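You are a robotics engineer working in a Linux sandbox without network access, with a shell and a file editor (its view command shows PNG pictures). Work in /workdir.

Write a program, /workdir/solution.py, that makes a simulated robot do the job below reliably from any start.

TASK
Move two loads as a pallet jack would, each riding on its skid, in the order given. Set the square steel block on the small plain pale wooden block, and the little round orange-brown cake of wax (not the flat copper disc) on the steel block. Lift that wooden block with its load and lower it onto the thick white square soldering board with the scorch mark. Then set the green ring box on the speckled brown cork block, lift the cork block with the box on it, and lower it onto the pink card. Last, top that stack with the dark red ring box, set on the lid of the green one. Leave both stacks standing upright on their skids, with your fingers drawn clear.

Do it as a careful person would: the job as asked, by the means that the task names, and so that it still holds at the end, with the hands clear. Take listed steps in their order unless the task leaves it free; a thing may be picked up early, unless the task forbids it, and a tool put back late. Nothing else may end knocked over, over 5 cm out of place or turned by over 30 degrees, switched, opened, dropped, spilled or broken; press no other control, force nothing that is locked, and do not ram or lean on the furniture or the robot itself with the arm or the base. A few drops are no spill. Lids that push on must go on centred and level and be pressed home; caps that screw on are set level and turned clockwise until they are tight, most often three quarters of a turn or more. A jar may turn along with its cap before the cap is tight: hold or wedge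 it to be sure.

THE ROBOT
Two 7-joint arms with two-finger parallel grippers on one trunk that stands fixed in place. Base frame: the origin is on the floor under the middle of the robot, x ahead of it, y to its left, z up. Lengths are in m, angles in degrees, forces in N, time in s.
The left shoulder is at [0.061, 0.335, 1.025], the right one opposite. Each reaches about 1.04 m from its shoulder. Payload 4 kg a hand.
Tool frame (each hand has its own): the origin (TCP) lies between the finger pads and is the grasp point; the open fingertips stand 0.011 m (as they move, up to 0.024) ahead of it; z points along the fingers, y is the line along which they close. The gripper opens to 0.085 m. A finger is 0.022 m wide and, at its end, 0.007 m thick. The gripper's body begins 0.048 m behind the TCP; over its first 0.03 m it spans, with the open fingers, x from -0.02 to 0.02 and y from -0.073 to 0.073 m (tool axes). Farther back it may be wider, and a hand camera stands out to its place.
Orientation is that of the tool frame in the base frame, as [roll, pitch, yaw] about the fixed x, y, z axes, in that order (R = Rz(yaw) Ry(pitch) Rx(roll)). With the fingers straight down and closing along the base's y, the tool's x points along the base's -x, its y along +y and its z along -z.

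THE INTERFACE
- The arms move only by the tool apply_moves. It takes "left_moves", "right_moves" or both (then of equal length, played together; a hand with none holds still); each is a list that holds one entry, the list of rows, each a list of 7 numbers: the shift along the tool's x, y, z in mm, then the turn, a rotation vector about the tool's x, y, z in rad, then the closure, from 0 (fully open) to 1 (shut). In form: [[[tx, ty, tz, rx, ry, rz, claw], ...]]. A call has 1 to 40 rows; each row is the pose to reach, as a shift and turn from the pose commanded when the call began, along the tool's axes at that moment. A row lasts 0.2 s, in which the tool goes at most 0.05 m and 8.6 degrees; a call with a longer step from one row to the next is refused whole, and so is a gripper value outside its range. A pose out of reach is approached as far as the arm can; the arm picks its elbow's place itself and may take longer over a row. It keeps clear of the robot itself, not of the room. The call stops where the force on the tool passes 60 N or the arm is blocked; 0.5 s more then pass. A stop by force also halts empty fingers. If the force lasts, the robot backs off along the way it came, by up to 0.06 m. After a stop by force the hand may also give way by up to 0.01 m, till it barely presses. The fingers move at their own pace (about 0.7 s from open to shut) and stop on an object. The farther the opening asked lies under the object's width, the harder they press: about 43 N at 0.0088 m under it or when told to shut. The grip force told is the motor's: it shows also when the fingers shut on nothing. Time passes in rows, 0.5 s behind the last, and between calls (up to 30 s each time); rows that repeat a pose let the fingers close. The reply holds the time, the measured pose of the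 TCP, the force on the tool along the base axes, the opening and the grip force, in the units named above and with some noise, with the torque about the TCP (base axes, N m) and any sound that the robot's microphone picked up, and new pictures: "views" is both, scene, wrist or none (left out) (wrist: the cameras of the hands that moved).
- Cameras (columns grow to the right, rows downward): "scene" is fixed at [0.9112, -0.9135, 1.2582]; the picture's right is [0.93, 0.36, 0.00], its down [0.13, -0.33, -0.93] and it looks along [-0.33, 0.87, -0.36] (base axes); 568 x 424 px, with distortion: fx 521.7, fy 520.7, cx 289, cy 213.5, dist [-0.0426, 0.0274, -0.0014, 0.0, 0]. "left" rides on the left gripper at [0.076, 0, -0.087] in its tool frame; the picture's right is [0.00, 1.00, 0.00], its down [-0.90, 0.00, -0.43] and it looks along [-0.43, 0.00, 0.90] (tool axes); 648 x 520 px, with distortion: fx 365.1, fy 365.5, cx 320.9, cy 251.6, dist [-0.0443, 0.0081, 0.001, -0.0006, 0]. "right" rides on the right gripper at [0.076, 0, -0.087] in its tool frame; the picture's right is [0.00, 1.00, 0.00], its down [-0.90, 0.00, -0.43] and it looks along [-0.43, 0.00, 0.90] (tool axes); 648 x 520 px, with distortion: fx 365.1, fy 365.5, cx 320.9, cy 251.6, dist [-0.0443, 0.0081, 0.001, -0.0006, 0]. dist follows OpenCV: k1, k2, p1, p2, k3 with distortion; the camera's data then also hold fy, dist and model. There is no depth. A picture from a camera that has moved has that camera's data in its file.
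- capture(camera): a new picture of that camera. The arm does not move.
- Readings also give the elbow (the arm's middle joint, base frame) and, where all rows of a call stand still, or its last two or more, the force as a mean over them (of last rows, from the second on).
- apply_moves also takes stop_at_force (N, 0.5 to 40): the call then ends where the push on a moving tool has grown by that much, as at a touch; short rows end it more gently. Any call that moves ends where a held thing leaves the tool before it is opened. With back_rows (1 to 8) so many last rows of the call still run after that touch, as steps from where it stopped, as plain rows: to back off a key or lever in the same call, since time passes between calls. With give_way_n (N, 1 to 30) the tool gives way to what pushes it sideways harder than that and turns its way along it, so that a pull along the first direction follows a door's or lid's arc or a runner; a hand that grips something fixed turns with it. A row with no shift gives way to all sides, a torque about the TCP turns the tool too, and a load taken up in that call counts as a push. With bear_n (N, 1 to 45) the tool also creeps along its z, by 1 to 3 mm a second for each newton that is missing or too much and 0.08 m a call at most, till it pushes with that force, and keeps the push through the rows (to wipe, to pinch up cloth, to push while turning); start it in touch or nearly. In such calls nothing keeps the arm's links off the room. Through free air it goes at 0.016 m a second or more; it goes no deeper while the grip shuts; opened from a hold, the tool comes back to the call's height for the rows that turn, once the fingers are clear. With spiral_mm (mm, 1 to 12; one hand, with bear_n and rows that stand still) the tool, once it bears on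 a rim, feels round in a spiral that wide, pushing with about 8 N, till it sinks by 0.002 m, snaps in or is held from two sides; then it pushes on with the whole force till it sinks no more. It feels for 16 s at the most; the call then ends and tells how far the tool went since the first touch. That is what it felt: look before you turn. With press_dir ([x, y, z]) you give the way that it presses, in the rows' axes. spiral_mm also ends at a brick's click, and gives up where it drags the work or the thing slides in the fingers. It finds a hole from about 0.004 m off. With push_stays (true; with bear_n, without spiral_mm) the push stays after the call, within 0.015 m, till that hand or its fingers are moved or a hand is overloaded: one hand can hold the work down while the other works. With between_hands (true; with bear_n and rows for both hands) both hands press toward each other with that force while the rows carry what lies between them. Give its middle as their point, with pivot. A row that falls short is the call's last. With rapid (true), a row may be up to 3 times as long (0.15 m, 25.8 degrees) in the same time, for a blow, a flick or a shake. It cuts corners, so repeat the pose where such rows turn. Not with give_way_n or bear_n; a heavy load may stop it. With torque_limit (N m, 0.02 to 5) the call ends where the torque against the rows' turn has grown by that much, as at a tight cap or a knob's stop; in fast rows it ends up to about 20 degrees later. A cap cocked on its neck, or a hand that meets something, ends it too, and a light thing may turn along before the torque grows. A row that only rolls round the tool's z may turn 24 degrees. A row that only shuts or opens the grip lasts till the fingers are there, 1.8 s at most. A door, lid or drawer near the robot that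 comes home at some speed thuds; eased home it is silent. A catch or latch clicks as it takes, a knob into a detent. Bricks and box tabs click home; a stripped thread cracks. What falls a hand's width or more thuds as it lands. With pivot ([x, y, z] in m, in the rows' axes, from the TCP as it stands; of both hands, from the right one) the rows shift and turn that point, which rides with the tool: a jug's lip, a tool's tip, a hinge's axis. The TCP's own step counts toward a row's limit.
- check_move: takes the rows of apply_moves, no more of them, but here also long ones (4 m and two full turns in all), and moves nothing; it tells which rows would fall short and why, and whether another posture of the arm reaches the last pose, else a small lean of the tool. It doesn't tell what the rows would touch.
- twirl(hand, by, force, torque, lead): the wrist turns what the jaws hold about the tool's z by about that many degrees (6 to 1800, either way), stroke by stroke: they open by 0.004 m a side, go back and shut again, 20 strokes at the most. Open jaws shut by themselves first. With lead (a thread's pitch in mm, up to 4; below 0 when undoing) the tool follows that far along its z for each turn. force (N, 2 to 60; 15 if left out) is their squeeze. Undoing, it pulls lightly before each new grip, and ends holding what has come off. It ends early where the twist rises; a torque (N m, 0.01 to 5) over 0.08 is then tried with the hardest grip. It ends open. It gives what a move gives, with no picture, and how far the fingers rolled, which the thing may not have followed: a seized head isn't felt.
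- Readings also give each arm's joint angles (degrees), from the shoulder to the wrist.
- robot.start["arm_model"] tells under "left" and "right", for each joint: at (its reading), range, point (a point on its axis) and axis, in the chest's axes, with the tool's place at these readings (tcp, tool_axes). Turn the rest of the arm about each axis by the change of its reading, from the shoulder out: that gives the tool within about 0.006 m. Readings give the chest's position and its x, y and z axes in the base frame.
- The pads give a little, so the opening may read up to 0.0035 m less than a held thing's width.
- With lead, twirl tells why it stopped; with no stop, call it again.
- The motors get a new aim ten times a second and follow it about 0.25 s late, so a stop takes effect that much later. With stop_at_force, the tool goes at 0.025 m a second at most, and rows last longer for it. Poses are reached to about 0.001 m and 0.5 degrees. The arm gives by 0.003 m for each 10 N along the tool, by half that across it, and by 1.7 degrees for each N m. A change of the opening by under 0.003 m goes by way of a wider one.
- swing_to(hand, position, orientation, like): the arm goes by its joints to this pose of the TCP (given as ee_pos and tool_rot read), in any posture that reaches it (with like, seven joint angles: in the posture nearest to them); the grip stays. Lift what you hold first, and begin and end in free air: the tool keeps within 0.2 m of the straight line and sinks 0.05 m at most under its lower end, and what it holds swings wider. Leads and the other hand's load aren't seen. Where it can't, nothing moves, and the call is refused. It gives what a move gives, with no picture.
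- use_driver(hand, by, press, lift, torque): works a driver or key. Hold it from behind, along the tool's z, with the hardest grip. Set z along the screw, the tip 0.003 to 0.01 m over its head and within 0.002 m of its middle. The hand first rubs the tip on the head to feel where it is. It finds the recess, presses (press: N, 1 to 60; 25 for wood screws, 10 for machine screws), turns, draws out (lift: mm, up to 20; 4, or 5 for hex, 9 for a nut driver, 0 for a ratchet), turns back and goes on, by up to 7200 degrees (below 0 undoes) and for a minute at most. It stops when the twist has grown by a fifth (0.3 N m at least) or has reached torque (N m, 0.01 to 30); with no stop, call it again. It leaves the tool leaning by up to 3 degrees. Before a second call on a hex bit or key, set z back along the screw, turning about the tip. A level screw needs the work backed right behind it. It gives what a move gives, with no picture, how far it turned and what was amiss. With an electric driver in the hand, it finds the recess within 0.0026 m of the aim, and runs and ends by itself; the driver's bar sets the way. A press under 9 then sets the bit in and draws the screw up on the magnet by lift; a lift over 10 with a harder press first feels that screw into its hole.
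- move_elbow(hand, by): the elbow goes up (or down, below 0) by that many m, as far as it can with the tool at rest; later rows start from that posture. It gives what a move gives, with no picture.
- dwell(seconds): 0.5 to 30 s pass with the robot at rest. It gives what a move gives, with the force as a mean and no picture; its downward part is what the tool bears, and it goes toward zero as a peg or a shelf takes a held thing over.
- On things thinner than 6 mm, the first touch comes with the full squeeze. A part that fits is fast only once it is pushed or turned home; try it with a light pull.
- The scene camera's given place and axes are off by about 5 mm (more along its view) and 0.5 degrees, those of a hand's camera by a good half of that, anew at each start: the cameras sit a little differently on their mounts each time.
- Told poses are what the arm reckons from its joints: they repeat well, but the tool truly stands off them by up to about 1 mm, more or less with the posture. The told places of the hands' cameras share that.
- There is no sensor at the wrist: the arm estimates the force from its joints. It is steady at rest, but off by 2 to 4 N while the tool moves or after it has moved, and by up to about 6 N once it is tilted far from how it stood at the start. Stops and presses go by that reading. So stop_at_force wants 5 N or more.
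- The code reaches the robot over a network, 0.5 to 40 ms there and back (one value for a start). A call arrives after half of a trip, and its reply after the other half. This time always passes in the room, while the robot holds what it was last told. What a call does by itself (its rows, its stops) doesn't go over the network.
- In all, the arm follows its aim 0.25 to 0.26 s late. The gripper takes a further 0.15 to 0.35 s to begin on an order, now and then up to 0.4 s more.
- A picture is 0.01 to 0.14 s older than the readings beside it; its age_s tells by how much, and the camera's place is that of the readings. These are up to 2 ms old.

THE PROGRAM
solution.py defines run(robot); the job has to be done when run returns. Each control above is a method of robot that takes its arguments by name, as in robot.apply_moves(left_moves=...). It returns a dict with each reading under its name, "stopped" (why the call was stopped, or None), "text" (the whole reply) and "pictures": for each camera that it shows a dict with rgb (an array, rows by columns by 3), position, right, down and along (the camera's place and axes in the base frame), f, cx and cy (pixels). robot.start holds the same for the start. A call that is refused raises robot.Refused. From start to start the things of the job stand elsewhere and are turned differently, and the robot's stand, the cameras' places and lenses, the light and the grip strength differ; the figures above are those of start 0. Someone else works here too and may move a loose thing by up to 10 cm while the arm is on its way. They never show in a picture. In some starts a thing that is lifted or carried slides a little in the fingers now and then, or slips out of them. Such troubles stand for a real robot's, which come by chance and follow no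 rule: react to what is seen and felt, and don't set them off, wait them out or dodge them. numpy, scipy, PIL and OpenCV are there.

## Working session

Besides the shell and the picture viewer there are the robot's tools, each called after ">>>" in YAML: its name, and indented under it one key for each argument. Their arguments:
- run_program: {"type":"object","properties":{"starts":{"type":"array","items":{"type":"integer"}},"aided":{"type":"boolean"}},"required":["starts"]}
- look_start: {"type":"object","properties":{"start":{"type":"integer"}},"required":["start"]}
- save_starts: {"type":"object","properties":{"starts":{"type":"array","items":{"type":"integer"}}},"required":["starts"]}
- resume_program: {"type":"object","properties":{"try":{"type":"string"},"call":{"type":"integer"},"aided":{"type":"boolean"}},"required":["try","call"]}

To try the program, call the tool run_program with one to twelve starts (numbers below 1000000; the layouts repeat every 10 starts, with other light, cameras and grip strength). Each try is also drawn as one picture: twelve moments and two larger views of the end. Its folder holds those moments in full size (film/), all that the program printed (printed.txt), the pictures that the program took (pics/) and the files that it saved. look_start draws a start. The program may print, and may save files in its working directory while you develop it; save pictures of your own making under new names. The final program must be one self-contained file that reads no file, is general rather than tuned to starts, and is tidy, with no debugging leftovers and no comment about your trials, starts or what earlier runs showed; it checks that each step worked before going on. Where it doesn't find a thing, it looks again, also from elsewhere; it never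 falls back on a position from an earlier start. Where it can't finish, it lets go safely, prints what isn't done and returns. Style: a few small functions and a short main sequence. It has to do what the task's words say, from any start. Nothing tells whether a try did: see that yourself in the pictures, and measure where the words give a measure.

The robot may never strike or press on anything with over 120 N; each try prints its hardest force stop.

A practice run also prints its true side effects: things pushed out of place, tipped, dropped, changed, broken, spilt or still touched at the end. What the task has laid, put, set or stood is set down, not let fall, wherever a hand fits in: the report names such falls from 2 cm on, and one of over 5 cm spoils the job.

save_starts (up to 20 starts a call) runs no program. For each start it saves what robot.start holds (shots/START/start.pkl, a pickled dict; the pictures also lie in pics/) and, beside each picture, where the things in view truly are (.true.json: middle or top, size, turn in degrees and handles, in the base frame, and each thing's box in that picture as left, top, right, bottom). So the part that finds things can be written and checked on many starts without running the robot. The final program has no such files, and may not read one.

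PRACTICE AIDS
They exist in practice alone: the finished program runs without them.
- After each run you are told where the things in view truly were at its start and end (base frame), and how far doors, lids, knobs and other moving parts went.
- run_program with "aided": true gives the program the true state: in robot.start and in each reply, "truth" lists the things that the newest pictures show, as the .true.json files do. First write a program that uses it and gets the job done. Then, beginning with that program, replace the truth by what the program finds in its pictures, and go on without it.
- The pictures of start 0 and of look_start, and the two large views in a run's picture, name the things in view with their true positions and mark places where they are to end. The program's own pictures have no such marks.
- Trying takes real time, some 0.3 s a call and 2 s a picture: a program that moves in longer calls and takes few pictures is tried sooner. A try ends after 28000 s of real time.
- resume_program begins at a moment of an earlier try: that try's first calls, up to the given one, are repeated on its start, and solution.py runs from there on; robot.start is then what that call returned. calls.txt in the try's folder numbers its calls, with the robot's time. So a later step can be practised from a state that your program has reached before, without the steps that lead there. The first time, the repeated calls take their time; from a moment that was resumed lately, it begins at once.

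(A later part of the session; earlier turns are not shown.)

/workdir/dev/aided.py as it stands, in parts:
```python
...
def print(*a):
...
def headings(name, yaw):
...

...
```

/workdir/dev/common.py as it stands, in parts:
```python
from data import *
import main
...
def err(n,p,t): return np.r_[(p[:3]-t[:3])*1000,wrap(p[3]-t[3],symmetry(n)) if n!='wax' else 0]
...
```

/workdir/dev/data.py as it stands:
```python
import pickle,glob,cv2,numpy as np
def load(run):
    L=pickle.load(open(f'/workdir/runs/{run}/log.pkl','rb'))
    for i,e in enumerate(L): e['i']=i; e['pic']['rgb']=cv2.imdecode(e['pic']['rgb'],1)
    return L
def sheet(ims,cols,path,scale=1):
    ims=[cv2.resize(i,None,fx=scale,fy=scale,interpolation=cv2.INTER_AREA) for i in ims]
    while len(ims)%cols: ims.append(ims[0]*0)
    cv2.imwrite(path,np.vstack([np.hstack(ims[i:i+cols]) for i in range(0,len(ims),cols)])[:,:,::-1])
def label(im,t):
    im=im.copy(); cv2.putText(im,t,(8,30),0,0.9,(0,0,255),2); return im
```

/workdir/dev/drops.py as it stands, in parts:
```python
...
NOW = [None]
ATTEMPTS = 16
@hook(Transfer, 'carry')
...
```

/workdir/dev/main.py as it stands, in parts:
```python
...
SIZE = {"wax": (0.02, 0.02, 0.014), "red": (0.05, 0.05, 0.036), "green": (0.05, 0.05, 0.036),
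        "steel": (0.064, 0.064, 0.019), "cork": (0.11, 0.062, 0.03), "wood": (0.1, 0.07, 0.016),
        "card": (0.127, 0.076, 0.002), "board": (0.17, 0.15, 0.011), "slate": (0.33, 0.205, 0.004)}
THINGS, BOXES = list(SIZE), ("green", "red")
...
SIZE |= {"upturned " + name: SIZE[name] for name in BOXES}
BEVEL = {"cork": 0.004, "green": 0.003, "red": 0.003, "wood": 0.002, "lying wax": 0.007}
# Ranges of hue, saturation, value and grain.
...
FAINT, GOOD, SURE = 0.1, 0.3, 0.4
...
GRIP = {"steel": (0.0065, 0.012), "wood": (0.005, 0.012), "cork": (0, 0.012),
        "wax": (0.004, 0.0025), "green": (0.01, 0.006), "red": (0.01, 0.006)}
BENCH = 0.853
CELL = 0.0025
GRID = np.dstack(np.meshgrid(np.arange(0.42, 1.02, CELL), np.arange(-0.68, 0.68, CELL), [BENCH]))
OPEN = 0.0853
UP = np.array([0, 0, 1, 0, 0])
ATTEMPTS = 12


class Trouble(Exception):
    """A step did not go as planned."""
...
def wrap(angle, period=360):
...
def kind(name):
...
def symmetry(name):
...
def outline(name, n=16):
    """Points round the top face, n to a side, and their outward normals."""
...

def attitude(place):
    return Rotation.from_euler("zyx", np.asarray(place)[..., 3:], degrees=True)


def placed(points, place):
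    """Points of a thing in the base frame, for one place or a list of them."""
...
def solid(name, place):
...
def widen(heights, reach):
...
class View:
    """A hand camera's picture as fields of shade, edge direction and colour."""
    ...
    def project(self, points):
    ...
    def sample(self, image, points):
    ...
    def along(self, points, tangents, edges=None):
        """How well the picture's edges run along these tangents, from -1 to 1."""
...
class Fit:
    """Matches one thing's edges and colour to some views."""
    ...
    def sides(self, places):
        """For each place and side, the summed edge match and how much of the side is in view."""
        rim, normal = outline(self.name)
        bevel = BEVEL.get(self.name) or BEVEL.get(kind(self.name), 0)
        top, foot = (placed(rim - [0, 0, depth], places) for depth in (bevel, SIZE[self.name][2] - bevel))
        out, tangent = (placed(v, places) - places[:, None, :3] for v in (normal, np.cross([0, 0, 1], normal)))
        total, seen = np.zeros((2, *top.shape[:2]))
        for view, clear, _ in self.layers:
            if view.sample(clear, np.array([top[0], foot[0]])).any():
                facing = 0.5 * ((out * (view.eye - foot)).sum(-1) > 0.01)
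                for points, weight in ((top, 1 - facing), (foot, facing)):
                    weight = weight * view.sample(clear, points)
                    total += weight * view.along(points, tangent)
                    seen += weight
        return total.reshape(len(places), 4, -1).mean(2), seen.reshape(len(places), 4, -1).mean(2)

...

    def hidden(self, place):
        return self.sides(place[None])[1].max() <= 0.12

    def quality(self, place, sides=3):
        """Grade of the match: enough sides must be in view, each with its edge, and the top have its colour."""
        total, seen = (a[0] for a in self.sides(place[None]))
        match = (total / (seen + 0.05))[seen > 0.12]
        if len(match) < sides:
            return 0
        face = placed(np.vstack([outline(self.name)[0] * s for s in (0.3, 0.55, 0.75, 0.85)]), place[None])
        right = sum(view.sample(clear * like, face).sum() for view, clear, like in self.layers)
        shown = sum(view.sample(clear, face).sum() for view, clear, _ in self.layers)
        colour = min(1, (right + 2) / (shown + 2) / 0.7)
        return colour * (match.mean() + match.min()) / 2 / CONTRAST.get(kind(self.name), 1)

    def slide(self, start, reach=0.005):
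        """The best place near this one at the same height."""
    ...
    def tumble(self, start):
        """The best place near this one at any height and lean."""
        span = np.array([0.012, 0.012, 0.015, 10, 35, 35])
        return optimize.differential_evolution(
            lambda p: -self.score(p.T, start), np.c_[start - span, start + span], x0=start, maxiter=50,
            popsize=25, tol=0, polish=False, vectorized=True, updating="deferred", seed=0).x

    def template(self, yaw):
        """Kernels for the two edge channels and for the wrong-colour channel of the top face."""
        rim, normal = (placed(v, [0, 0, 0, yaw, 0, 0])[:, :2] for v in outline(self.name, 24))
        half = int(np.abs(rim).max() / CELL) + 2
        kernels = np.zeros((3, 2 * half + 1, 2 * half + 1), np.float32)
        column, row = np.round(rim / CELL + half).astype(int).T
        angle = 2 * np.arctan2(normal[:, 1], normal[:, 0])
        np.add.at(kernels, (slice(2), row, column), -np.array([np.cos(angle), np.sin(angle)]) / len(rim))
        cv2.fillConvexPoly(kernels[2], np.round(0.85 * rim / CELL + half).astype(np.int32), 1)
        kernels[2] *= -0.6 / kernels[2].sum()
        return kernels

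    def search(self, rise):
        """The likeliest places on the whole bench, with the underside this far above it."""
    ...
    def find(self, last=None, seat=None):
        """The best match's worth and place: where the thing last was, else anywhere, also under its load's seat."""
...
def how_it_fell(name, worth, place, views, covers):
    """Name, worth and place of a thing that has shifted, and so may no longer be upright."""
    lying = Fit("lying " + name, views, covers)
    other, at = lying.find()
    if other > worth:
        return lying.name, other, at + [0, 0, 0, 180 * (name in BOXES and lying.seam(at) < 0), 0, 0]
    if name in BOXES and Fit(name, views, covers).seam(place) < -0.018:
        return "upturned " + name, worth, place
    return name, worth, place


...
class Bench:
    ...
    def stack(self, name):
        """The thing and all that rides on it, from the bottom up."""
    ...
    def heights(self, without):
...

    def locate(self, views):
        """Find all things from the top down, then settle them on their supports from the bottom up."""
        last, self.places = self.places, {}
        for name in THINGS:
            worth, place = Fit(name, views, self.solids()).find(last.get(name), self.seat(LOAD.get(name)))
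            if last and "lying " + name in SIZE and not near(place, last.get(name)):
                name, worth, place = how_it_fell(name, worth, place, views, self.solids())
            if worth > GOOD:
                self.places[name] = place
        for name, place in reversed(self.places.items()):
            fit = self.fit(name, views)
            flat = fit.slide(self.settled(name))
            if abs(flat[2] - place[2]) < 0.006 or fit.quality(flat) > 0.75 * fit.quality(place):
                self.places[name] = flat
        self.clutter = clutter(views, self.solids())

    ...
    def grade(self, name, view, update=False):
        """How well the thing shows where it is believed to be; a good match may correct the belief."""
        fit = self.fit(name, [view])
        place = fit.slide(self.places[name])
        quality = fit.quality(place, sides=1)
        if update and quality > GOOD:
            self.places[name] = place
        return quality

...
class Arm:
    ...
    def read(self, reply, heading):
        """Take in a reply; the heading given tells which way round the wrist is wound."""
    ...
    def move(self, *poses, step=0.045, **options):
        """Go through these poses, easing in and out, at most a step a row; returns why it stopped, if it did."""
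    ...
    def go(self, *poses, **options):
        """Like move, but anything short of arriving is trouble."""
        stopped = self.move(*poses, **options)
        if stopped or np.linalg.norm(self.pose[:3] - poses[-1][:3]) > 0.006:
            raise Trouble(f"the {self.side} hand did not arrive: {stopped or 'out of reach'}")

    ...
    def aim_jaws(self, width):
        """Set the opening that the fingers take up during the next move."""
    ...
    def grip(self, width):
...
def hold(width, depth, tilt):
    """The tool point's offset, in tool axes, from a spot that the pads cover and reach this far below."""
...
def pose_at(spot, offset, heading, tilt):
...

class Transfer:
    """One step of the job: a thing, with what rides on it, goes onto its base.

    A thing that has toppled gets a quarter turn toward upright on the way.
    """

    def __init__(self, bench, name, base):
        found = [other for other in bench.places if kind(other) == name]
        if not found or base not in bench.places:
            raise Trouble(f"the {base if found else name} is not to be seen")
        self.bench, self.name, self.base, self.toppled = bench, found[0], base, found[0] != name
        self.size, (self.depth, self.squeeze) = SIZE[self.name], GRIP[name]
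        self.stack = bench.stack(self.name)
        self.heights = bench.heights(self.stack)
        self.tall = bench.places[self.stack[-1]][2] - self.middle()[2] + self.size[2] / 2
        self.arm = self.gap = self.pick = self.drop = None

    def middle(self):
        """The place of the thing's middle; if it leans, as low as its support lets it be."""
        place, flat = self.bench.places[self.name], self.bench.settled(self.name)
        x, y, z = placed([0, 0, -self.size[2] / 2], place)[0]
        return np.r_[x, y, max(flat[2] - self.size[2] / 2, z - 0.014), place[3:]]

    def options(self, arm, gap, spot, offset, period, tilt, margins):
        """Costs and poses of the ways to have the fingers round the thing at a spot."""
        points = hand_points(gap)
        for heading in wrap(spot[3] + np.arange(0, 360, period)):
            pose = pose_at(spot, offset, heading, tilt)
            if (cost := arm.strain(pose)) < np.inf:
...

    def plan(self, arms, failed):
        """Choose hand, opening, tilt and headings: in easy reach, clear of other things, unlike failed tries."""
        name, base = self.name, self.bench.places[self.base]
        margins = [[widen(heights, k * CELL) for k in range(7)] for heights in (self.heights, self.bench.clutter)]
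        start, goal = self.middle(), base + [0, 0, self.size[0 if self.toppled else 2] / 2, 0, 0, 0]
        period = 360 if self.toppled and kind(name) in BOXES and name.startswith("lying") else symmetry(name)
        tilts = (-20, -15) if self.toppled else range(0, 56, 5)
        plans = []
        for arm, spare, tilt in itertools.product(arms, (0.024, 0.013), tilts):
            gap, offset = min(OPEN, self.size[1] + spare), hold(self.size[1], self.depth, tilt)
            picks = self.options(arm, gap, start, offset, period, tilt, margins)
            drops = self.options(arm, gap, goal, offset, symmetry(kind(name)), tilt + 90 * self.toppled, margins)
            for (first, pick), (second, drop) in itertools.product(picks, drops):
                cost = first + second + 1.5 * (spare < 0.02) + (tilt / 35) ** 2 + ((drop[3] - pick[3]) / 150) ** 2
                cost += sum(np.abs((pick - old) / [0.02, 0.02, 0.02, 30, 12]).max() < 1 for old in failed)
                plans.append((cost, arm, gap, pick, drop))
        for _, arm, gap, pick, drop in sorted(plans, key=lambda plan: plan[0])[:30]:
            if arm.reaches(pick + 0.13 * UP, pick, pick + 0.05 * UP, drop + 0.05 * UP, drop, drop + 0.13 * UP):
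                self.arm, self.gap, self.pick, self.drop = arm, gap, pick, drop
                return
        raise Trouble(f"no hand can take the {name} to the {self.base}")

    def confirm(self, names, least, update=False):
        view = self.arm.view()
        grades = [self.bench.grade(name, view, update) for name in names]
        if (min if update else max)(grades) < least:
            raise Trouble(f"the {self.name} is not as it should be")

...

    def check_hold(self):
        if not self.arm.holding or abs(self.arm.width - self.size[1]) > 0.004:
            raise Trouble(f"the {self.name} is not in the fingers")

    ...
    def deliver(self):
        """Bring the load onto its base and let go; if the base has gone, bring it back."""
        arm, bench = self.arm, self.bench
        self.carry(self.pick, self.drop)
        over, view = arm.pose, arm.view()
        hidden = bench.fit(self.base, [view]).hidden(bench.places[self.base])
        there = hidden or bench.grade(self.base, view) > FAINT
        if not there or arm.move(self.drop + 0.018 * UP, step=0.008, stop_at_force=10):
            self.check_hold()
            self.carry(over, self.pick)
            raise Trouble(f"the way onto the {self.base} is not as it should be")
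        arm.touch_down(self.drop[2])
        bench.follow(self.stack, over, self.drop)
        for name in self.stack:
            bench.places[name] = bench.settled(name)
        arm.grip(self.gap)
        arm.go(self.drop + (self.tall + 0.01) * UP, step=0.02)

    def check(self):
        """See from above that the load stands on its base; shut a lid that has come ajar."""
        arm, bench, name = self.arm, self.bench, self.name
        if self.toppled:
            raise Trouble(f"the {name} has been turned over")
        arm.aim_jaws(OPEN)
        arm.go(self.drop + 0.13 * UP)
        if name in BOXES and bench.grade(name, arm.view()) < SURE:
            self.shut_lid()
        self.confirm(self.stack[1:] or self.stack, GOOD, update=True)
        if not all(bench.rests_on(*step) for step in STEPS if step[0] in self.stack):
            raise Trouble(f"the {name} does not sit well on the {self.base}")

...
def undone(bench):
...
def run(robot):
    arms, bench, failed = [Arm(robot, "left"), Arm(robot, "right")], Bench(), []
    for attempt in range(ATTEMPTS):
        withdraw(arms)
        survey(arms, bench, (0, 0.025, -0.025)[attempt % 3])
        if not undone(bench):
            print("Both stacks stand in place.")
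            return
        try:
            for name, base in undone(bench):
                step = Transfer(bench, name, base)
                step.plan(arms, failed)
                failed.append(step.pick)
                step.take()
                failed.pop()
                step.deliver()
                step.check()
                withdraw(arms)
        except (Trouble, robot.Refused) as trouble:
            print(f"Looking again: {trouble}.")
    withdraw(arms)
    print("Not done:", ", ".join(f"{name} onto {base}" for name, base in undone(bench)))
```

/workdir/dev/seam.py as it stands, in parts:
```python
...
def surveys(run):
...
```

```bash
cd /workdir/dev; sed -n '/DROP wood/,$p' ../runs/012_start54/debug.txt | grep -E "found (wax|steel|wood|board)|PLAN|TROUBLE|FIND|grade" | head -24 | cut -c1-140; echo; grep -B6 -m1 "out of reach" ../runs/012_start54/debug.txt | cut -c1-170; echo;  grep -B12 -m1 "out of reach" ../runs/012_start55/debug.txt | cut -c1-170; sed -n '/DROP green/,$p' ../runs/012_start55/debug.txt | grep -E "PLAN|TROUBLE|SEAM|FIND|found.*(lying|upturned)|unreach" | cut -c1-150 | head -24
```

```text
 217.0 TROUBLE the right hand did not arrive: test drop of wood
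 247.6   FIND lying wax 0.34 [ 0.744  0.104  0.884 89.033  6.885  3.77 ]
 247.6   FIND wood 0.28 [ 0.78  -0.024  0.89  12.594  0.     0.   ]
 247.6    found wax [0.747 0.103 0.867 0.165 0.    0.   ] q 0.38 err [-4.2  0.2 -3. ] 0 TILT 91
 247.6    found steel [  0.771   0.044   0.88   12.878  -2.304 -10.01 ] q 0.42 err [-2.4  1.5 -2.9] 1 TILT 20
 247.6    found board [  0.8    -0.114   0.868 176.069   0.      0.   ] q 0.37 err [-1.4  0.6  0.5] 0
 247.6 TROUBLE the wood is not to be seen
 298.2   FIND wood 0.35 [ 0.78  -0.026  0.89  12.047  0.     0.   ]
 298.2    found wax [0.747 0.104 0.867 0.165 0.    0.   ] q 0.40 err [-3.7  0.8 -3. ] 0 TILT 91
 298.2    found steel [ 0.77   0.044  0.872 12.536  0.     0.   ] q 0.38 err [ -2.7   1.3 -10.5] 1 TILT 20
 298.2    found wood [ 0.78  -0.026  0.89  12.047  0.     0.   ] q 0.36 err [-2.  -6.5  7. ] 0 TILT 17
 298.2    found board [  0.8    -0.114   0.868 176.069   0.      0.   ] q 0.54 err [-1.4  1.1  0.5] 0
 298.2 PLAN ['steel'] wood left 0.085 [  0.769   0.05    0.876 -77.464  50.   ] [ 0.775 -0.027  0.913 12.047 50.   ]
 319.6   grade 58 steel 0.40 upd err [ -3.5   0.7 -10.5] -1 TILT 20
 321.4   grade 59 steel 0.10  err [ -3.5   0.7 -10.5] -1 TILT 20
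 321.4 TROUBLE the steel is not as it should be
 350.2   FIND steel 0.38 [ 0.772  0.045  0.877 12.674 -1.856 -8.817]
 350.2   FIND wood 0.38 [ 0.779 -0.025  0.89  13.578  0.     0.   ]
 350.2    found wax [0.748 0.103 0.867 0.165 0.    0.   ] q 0.47 err [-3.4  0.2 -3. ] 0 TILT 91
 350.2    found steel [ 0.773  0.045  0.872 13.7    0.     0.   ] q 0.29 err [  0.2   1.8 -10.5] 2 TILT 20
 350.2    found wood [ 0.779 -0.025  0.89  13.578  0.     0.   ] q 0.33 err [-2.7 -6.   7. ] 2 TILT 17
 350.2    found board [  0.8    -0.115   0.868 175.941   0.      0.   ] q 0.62 err [-1.4  0.4  0.5] -0
 350.2 PLAN ['steel'] wood left 0.085 [  0.772   0.049   0.877 -76.3    35.   ] [ 0.775 -0.026  0.914 13.578 35.   ]
 379.0   grade 68 steel 0.42 upd err [ -0.3   1.2 -10.5] 1 TILT 20

 843.3    move r [ 0.791 -0.006  0.882 -0.1   55.2  ] off [ 0.  -0.1  4. ] F [0.6, 0.9, 2.9] w 0.0851 1.3   
 843.3   grade 173 wood 0.44  err [-6.7  0.1 11. ] 3
 843.3   grade 173 steel 0.18  err [-0.4 -0.7 11.5] 0
 843.3   grade 173 wax 0.38  err [-3.1  0.6  8.2] -0 TILT 91
 843.3    grip 0.0580 0.0703 25.8 [0.9, 1.3, 4.8]
 846.8    move r [ 0.791 -0.008  0.911 -1.    54.5  ] off [ 0.2 -1.6 -7.7] F [1.6, 0.8, -10.4] w 0.0703 25.4   
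 846.8 TROUBLE the right hand did not arrive: out of reach

 323.9   grade 54 steel 0.56 upd err [-0.2  2.3 -0.8] 0 TILT 14
 323.9   grade 54 wax 0.98 upd err [-0.2  2.4 -0.3] 0 TILT 166
 325.4    move r [ 0.733  0.032  0.946 14.4   34.9  ] off [-0.1  0.4  0.5] F [-2.2, 0.0, -2.2] w 0.0847 0.1   
 325.4   grade 55 wood 0.32  err [ 0.4  3.  -0.3] 0 TILT 14
 325.4   grade 55 steel 0.58  err [-0.2  2.3 -0.8] 0 TILT 14
 325.4   grade 55 wax 0.91  err [-0.2  2.4 -0.3] 0 TILT 166
 329.5    move r [ 0.733  0.032  0.884 14.8   35.5  ] off [ 0.5 -0.   4.1] F [-1.8, -0.8, 2.6] w 0.0851 1.2   
 329.5   grade 56 wood 0.70  err [ 0.4  3.  -0.3] 0 TILT 14
 329.5   grade 56 steel 0.46  err [-0.2  2.3 -0.8] 0 TILT 14
 329.5   grade 56 wax 0.83  err [-0.2  2.4 -0.3] 0 TILT 166
 329.5    grip 0.0580 0.0716 43.7 [-5.8, -3.1, 7.0]
 332.4    move r [ 0.732  0.034  0.899 13.8   34.8  ] off [-0.6  2.2 -8.1] F [-1.2, 0.0, -10.8] w 0.0716 43.7   
 332.4 TROUBLE the right hand did not arrive: out of reach
 783.7 TROUBLE the right hand did not arrive: test drop of green
 812.4   FIND green 0.32 [ 0.626 -0.227  0.903 18.226 -0.276  1.262]
 812.4   FIND lying green 0.61 [  0.624  -0.22    0.904 108.524  -0.91   -1.503]
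 812.4   SEAM lying green -0.187
 812.4    found lying green [  0.624  -0.22    0.903 288.524   0.      0.   ] q 0.57 err [ 1.9 -5.9  1. ] -0 TILT 90
 812.4 PLAN ['lying green'] cork right 0.074 [  0.625  -0.222   0.891 -71.476 -15.   ] [ 0.579 -0.114  0.904  3.182 75.   ]
 858.3 TROUBLE the lying green has been turned over
 885.0   FIND lying green 0.21 [ 0.587 -0.108  0.903 93.75   0.     0.   ]
 885.0   SEAM green 0.020
 885.0 PLAN ['cork', 'green'] card right 0.085 [ 0.592 -0.116  0.889 92.386 20.   ] [ 0.766 -0.329  0.891 -3.199 20.   ]
 945.8 PLAN ['red'] green right 0.074 [ 0.553 -0.502  0.885 14.344 25.   ] [ 0.761 -0.329  0.953 -2.625 25.   ]
 960.6 TROUBLE the right hand did not arrive: test drop of red
 988.7   FIND lying red 0.17 [  0.657  -0.402   0.91  119.5     0.      0.   ]
 988.7   SEAM red -0.034
 988.7    found upturned red [ 0.659 -0.411  0.889 28.509  0.     0.   ] q 0.51 err [  1.2  -1.4 -11. ] 1 TILT 180
 988.7    unreachable right [  0.66   -0.414   0.884 -61.491 -15.   ] [ 0.753 -0.33   0.949 -2.187 75.   ]
 988.7    unreachable right [  0.662  -0.41    0.884  28.509 -15.   ] [ 0.753 -0.33   0.949 -2.187 75.   ]
 988.7 PLAN ['upturned red'] green right 0.074 [  0.658  -0.409   0.884 118.509 -15.   ] [ 0.753 -0.33   0.949 -2.187 75.   ]
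1039.2 TROUBLE the upturned red has been turned over
1065.6   FIND red 0.29 [ 0.767 -0.331  0.922 -2.088 -0.417  2.482]
1065.6   FIND lying red 0.58 [ 0.766 -0.332  0.973 -2.723  0.1   -0.46 ]
1065.6   SEAM lying red 0.190
1065.6    found lying red [ 0.767 -0.332  0.971 -2.723  0.     0.   ] q 0.49 err [ 6.7 -1.1  1. ] -18 TILT 90
1065.6 TROUBLE no hand can take the lying red to the green
```

```bash
cd /workdir/dev; cat > t7.py <<'E'
from common import *
ims=[]
def crop(e,p,s=4,n=400):
    v=View(e['pic'],e['pose'],e['width'],e['mount']); sc=v.edges.shape[1]/648
    c=v.project(np.array([[p]]))[0,0]/sc
    im=cv2.resize(e['pic']['rgb'],None,fx=s,fy=s,interpolation=cv2.INTER_CUBIC)
    return cv2.getRectSubPix(im,(n,n),(float(c[0]*s),float(c[1]*s)))
L=load('012_start54'); S=L[50:58]
ims+=[crop(S[k],[.77,.03,.87],2) for k in (1,2,5)]
L=load('012_start55'); ims+=[cv2.resize(L[k]['pic']['rgb'][:,64:584],(400,400)) for k in (54,55,56)]
sheet(ims,3,'a.png')
E
python t7.py; grep -h "TILT\|wax" ../runs/012_start54/debug.txt | grep -E "grade.*wax|FIND lying wax" | sed -n '4,16p' | cut -c1-120
```

```text
 160.4   FIND lying wax 0.44 [ 0.526  0.667  0.943 95.655 -8.031  6.674]
 174.8   grade 34 wax 0.67 upd err [-1.6  0.1  0. ] 0 TILT 180
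 176.6   grade 35 wax 0.56  err [-1.6  0.1  0. ] 0 TILT 180
 178.7   grade 36 wax 0.38  err [-1.6  0.1  0. ] 0 TILT 180
 194.7   grade 38 wax 1.00 upd err [-1.1 -0.7  0. ] 0 TILT 180
 203.8   grade 39 wax 1.21 upd err [ 0.2 -0.3  0. ] 0 TILT 180
 205.4   grade 40 wax 1.21  err [ 0.2 -0.3  0. ] 0 TILT 180
 209.2   grade 41 wax 1.08  err [ 0.2 -0.3  0. ] 0 TILT 180
 247.6   FIND lying wax 0.34 [ 0.744  0.104  0.884 89.033  6.885  3.77 ]
 797.7   grade 166 wax 0.66 upd err [-1.5 -2.5 -3. ] 0 TILT 91
 799.5   grade 167 wax 0.57  err [-1.5 -2.5 -3. ] 0 TILT 91
 801.5   grade 168 wax 0.50  err [-1.5 -2.5 -3. ] 0 TILT 91
 827.8   grade 170 wax 0.68 upd err [-1.6  0.9  8.2] -0 TILT 91
```

View /workdir/dev/a.png

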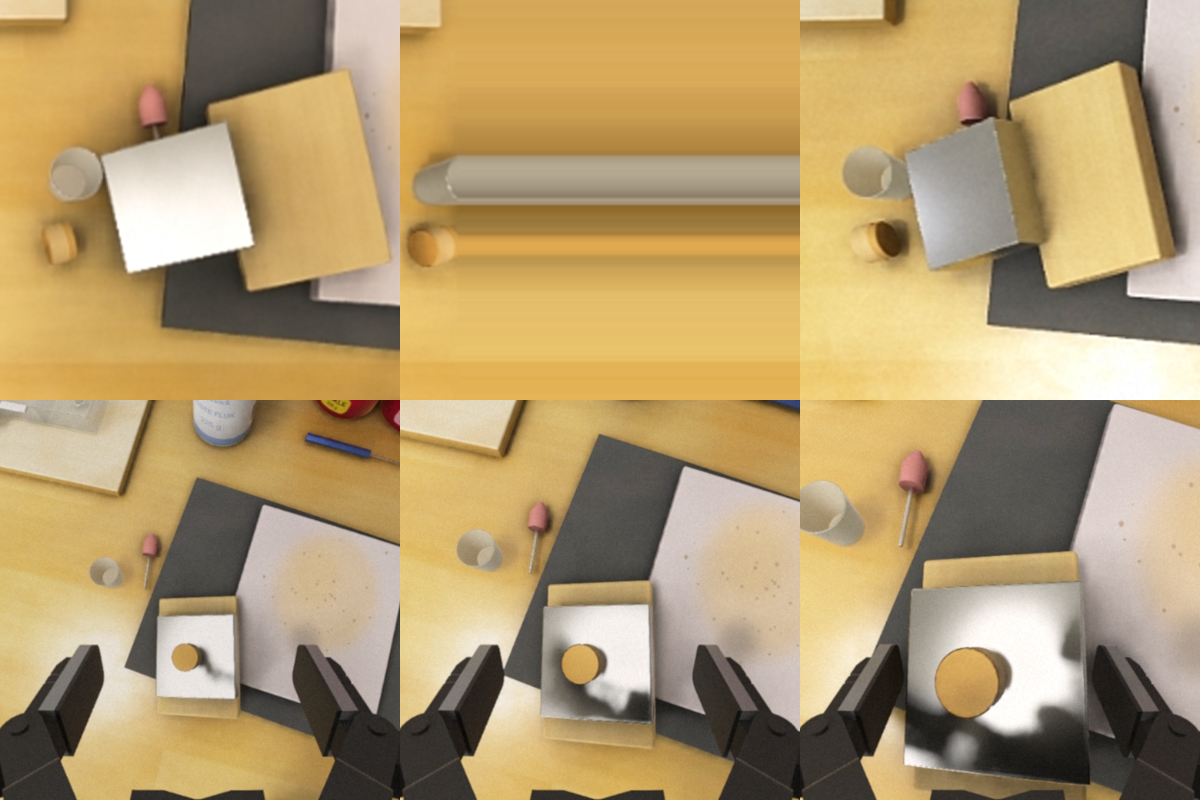

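```bash
cd /workdir/dev && cat > ed.py <<'E'
s=open('main.py').read()
def sub(a,b,new):
    global s
    i=s.index(a); j=s.index(b,i); s=s[:i]+new+s[j:]
def rep(a,b):
    global s
    assert s.count(a)==1,(a,s.count(a)); s=s.replace(a,b)
def save(): open('main.py','w').write(s)
E
python - <<'E'
from ed import *
rep(', "lying wax": 0.007}','}')
rep('''def attitude(place):''','''def rims(name):
    """The edges round a thing's two ends: points, tangents, and normals of the side and of the end."""
    shape, order = ("wax", [2, 1, 0]) if name == "lying wax" else (name, [0, 1, 2])
    rim, out = (np.tile(v, (2, 1))[:, order] for v in outline(shape))
    end = np.repeat([[0, 0, 1], [0, 0, -1]], len(rim) // 2, axis=0)[:, order]
    points = rim + end * (SIZE[shape][2] / 2 - BEVEL.get(kind(name), 0)) - [0, 0, SIZE[name][2] / 2]
    return points, np.cross(end, out), out, end


def attitude(place):''')
sub("        rim, normal = outline(self.name)\n        bevel","    def hidden(",'''        points, *directions = (placed(v, places) for v in rims(self.name))
        tangent, out, end = (v - places[:, None, :3] for v in directions)
        total, seen = np.zeros((2, *points.shape[:2]))
        for view, clear, _ in self.layers:
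            if view.sample(clear, points[:1]).any():
                side, cap = ((normal * (view.eye - points)).sum(-1) > 0.01 for normal in (out, end))
                weight = np.where(side, 0.5, cap) * view.sample(clear, points)
                total += weight * view.along(points, tangent)
                seen += weight
        return [a.reshape(len(places), 2, 4, -1).sum(1).mean(2) for a in (total, seen)]

    def score(self, places, start, freedom=0.018):
        total, seen = self.sides(places)
        stray = (places - start) / [freedom, freedom, 0.1, 27, 130, 130]
        return total.sum(1) / (seen.sum(1) + 0.5) - (stray ** 2).sum(1)

''')
rep("-self.score(p.T, start), np.c_","-self.score(p.T, start, FREE), np.c_")
rep("ATTEMPTS = 12","ATTEMPTS = 12\nFREE = 0.06")
save()
E
cat > t8.py <<'E'
from seam import *
for run,idx in (('012_start54',(50,59)),('011_start50',(65,79))):
  for i,vs,W,tilt,E in surveys(run):
    if i not in idx: continue
    print(run,i,{n:tilt[n] for n in ('wax','steel','wood')})
    cov=[]
    for n in ('wax','steel','wood'):
        f=Fit(n,vs,cov); t=time.time()
        tries=[p for r in np.arange(0,0.04,0.007) for p in f.search(r)]; b=max(tries,key=f.quality)
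        print(' ',n,'flat',err(n,b,W[n]),'%.2f'%f.quality(b))
        for main.FREE in (0.018,0.06):
            p=f.tumble(b); print('    ',main.FREE,err(n,p,W[n]),p[4:],'%.2f'%f.quality(p))
        if n=='wax':
            g=Fit('lying wax',vs); c=[g.slide(np.r_[p[:2],b[2]+0.003,y,0,0]) for y in range(0,180,15)]; c=max(c,key=g.quality); d=g.tumble(c); print('     lying',c.round(3).tolist(),g.quality(c),d.round(3).tolist(),g.quality(d))
        cov=cov+[solid(n,p)]
E
python t8.py
```

```text
012_start54 50 {'wax': np.float64(91.0), 'steel': np.float64(20.0), 'wood': np.float64(17.0)}
  wax flat [-3.62  0.87 -3.    0.  ] 0.40
     0.018 [-4.94  1.28 -0.69  0.  ] [-15.95  -6.1 ] 0.52
     0.06 [-4.74  3.49 -3.    0.  ] [-18.78 -14.64] 0.56
     lying [0.749, 0.106, 0.87, 105.75, 0.0, 0.0] 0.45753534364178733 [0.749, 0.103, 0.875, 105.997, 2.953, -0.082] 0.6992409034249643
  steel flat [-2.25 -2.   -3.5   0.95] 0.35
     0.018 [-2.96  1.22 -2.8   0.56] [ -1.44 -10.6 ] 0.44
     0.06 [-3.5   3.13  0.35  0.36] [ -2.19 -18.89] 0.46
  wood flat [-2.   -6.5   7.    0.05] 0.35
     0.018 [-1.94 -5.01  1.41  0.34] [2.27 5.53] 0.37
     0.06 [-2.85 -0.94  0.44  0.43] [-0.87 -5.17] 0.50
011_start50 65 {'wax': np.float64(12.0), 'steel': np.float64(12.0), 'wood': np.float64(12.0)}
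  wax flat [-0.5   1.25 -1.    0.  ] 0.72
     0.018 [-1.18  1.82 -0.4   0.  ] [-7.42 -9.53] 0.92
     0.06 [-1.21  1.87 -0.39  0.  ] [-7.39 -9.44] 0.92
     lying [0.682, 0.079, 0.905, 104.25, 0.0, 0.0] 0.3824189321078436 [0.682, 0.08, 0.905, 104.376, -1.017, -3.195] 0.39365300387313146
  steel flat [-0.37 -0.   -1.5   1.34] 0.44
     0.018 [-1.66  1.25 -0.24 -0.11] [-8.6  -9.11] 0.51
     0.06 [-1.79  1.3  -0.18 -0.15] [-8.61 -8.97] 0.51
  wood flat [ 0.   -0.38 -3.    0.44] 0.45
     0.018 [-2.01  1.87  0.82 -0.93] [-6.66 -9.1 ] 0.56
     0.06 [-2.29  2.03  1.03 -0.91] [-7.4  -9.28] 0.57
011_start50 79 {'wax': np.float64(12.0), 'steel': np.float64(12.0), 'wood': np.float64(12.0)}
  wax flat [-0.5   1.87 -4.    0.  ] 0.64
     0.018 [-1.57  1.95 -0.05  0.  ] [ -2.82 -11.7 ] 0.96
     0.06 [-1.54  1.97 -0.04  0.  ] [ -2.83 -11.71] 0.96
     lying [0.69, 0.066, 0.905, 90.25, 0.0, 0.0] 0.4219907298879452 [0.691, 0.069, 0.904, 90.181, -2.873, -9.25] 0.4943584242153538
  steel flat [-1.75 -0.5   1.5   0.97] 0.30
     0.018 [-2.95  1.1  -0.37  0.25] [-8.31 -8.63] 0.51
     0.06 [-2.99  1.14 -0.26  0.2 ] [-8.4  -8.72] 0.51
  wood flat [-1.    0.12 -3.   -0.11] 0.42
     0.018 [-2.67  1.92  0.35 -0.7 ] [-8.58 -9.32] 0.58
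     0.06 [-2.67  2.13  0.53 -0.87] [-8.45 -9.39] 0.58
```

```bash
cd /workdir/dev && python - <<'E'
from ed import *
rep("ATTEMPTS = 12\nFREE = 0.06","ATTEMPTS = 16")
sub("        span = np.array([0.012, 0.012, 0.015, 10, 35, 35])","    def template(",'''        span = np.array([0.012, 0.012, 0.015, 10, 30, 30])
        for _ in range(2):
            start = optimize.differential_evolution(
                lambda p: -self.score(p.T, start, 0.06), np.c_[start - span, start + span], x0=start, maxiter=40,
                popsize=20, tol=0, polish=False, vectorized=True, updating="deferred", seed=0).x
        return start

''')
rep('''    other, at = lying.find()
''','''    if name in BOXES:
        other, at = lying.find()
    else:
        tries = [lying.slide(np.r_[place[:2], place[2] + 0.003, yaw, 0, 0]) for yaw in range(0, 180, 15)]
        at = lying.tumble(max(tries, key=lying.quality))
        other = lying.quality(at)
''')
rep("poses[-1][:3]) > 0.006:","poses[-1][:3]) > 0.012:")
rep('''    def locate(self, views):''','''    def free_spot(self, heights):
        """A place on the bare bench with room round it, near the robot."""
        front = min(place[0] for place in self.places.values())
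        bare = (np.maximum(heights, self.clutter) <= BENCH) & (GRID[..., 0] > front - 0.02)
        room = ndimage.distance_transform_edt(bare) * CELL
        merit = np.minimum(room, 0.07) - 0.3 * GRID[..., 0] - 0.1 * np.abs(np.abs(GRID[..., 1]) - 0.2)
        return np.r_[GRID.reshape(-1, 3)[merit.argmax()], 0, 0, 0]

    def locate(self, views):''')
sub("class Transfer:","    def middle(self):",'''class Transfer:
    """One step of the job: a thing, with what rides on it, goes onto its base.

    A thing that has toppled goes to a free spot instead, and is tipped toward upright there.
    """

    def __init__(self, bench, name, base, failed):
        found = [other for other in bench.places if kind(other) == name]
        if not found or base not in bench.places:
            raise Trouble(f"the {base if found else name} is not to be seen")
        self.bench, self.name, self.base, self.toppled = bench, found[0], base, found[0] != name
        self.size, (self.depth, self.squeeze) = SIZE[self.name], GRIP[name]
        self.stack = bench.stack(self.name)
        self.heights = bench.heights(self.stack)
        self.start = self.middle()
        self.goal = bench.free_spot(self.heights) if self.toppled else bench.places[base]
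        self.tall = bench.places[self.stack[-1]][2] - self.start[2] + self.size[2] / 2
        self.tried = [old.pick for old in failed if np.linalg.norm(old.start[:3] - self.start[:3]) < 0.012]
        self.arm = self.gap = self.pick = self.drop = None

''')
sub("    def plan(self, arms, failed):","        for _, arm, gap, pick, drop in sorted",'''    def ways(self):
        """Each way's cost, its tilt at the pick, the turn that it gives and the period of its headings."""
        ways = [(20 * self.toppled + (tilt / 35) ** 2, tilt, 0, symmetry(self.name)) for tilt in range(0, 56, 5)]
        if self.toppled:
            period = 360 if self.name.startswith("lying") and kind(self.name) in BOXES else symmetry(self.name)
            rolls = (70, 60, 50) if self.name.startswith("lying") else (75, 70)
            ways += [((70 - roll) / 10, 55 - roll, roll, period) for roll in rolls]
        return ways

    def plan(self, arms):
        """Choose hand, opening, tilt and headings: in easy reach, clear of other things, unlike failed tries."""
        margins = [[widen(heights, k * CELL) for k in range(7)] for heights in (self.heights, self.bench.clutter)]
        plans = []
        for arm, spare, (effort, tilt, roll, period) in itertools.product(arms, (0.024, 0.013), self.ways()):
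            gap, offset = min(OPEN, self.size[1] + spare), hold(self.size[1], self.depth, tilt)
            rise = (self.size[2] * np.cos(np.radians(roll)) + self.size[0] * np.sin(np.radians(roll))) / 2
            picks = self.options(arm, gap, self.start, offset, period, tilt, margins)
            drops = self.options(arm, gap, self.goal + [0, 0, rise, 0, 0, 0], offset,
                                 30 if self.toppled else period, tilt + roll, margins)
            for (first, pick), (second, drop) in itertools.product(picks, drops):
                cost = effort + first + second + 1.5 * (spare < 0.02) + ((drop[3] - pick[3]) / 150) ** 2
                cost += sum(np.abs((pick - old)[3:] / [30, 12]).max() < 1 for old in self.tried)
                plans.append((cost, arm, gap, pick, drop))
''')
rep('''        for _, arm, gap, pick, drop in sorted(plans, key=lambda plan: plan[0])[:30]:''','''        for _, arm, gap, pick, drop in sorted(plans, key=lambda plan: plan[0])[:60]:''')
rep("can take the {name} to","can take the {self.name} to")
sub("    def confirm(self","    def check_hold(",'''    def shows(self, names, least, update=False):
        """Whether a look finds these things in place; after two vain tries from one place, the survey is trusted."""
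        view = self.arm.view()
        grades = [self.bench.grade(name, view, update) for name in names]
        return (min if update else max)(grades) > least or len(self.tried) >= 2

    def confirm(self, names, least, update=False):
        if not self.shows(names, least, update):
            raise Trouble(f"the {self.name} is not as it should be")

    def take(self):
        """Come down round the thing, seeing at each stage that it is still there, and grip it."""
        arm, (heading, tilt) = self.arm, self.pick[3:]
        arm.go(self.pick + 0.13 * UP)
        self.confirm(self.stack[1:] or self.stack, GOOD, update=True)
        middle = self.middle()
        heading += wrap(middle[3] - heading, symmetry(self.name))
        self.pick = pose_at(middle, hold(self.size[1], self.depth, tilt), heading, tilt)
        arm.aim_jaws(self.gap)
        arm.go(self.pick + (self.tall + 0.01) * UP)
        self.confirm(self.stack, FAINT)
        arm.move(self.pick, step=0.008, stop_at_force=10)
        if (early := arm.pose[2] - self.pick[2]) > 0.002:
            if middle[2] - self.depth + early > self.bench.places[self.name][2] - 0.007:
                raise Trouble(f"the fingers met something beside the {self.name}")
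            self.pick, self.drop = (pose + (early + 0.002) * UP for pose in (self.pick, self.drop))
            arm.go(self.pick)
        self.confirm(self.stack, FAINT)
        arm.grip(self.size[1] - self.squeeze)
        self.check_hold()

''')
rep('''        over, view = arm.pose, arm.view()
        hidden = bench.fit(self.base, [view]).hidden(bench.places[self.base])
        there = hidden or bench.grade(self.base, view) > FAINT
''','''        over = arm.pose
        there = self.toppled or self.shows([self.base], FAINT)
''')
sub("    def hidden(self, place):","    def quality(",'')
rep('''        """How well the thing shows where it is believed to be; a good match may correct the belief."""
        fit = self.fit(name, [view])
''','''        """How well the thing shows where it is believed to be; a good match may correct the belief."""
        fit = self.fit(name, [view])
''')
rep("the {name} has been turned over","the {name} has been moved to stand it up")
sub("            for name, base in undone(bench):\n                step","                step.check()",'''            for name, base in undone(bench):
                step = Transfer(bench, name, base, failed)
                step.plan(arms)
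                failed.append(step)
                step.take()
                step.deliver()
                failed.pop()
''')
save()
E
grep -n "def grade" -A10 main.py
```

```text
459:    def grade(self, name, view, update=False):
460-        """How well the thing shows where it is believed to be; a good match may correct the belief."""
461-        fit = self.fit(name, [view])
462-        place = fit.slide(self.places[name])
463-        quality = fit.quality(place, sides=1)
464-        if update and quality > GOOD:
465-            self.places[name] = place
466-        return quality
467-
468-    def follow(self, names, before, after):
469-        """Move these things along with a hand that went from one pose to another."""
```

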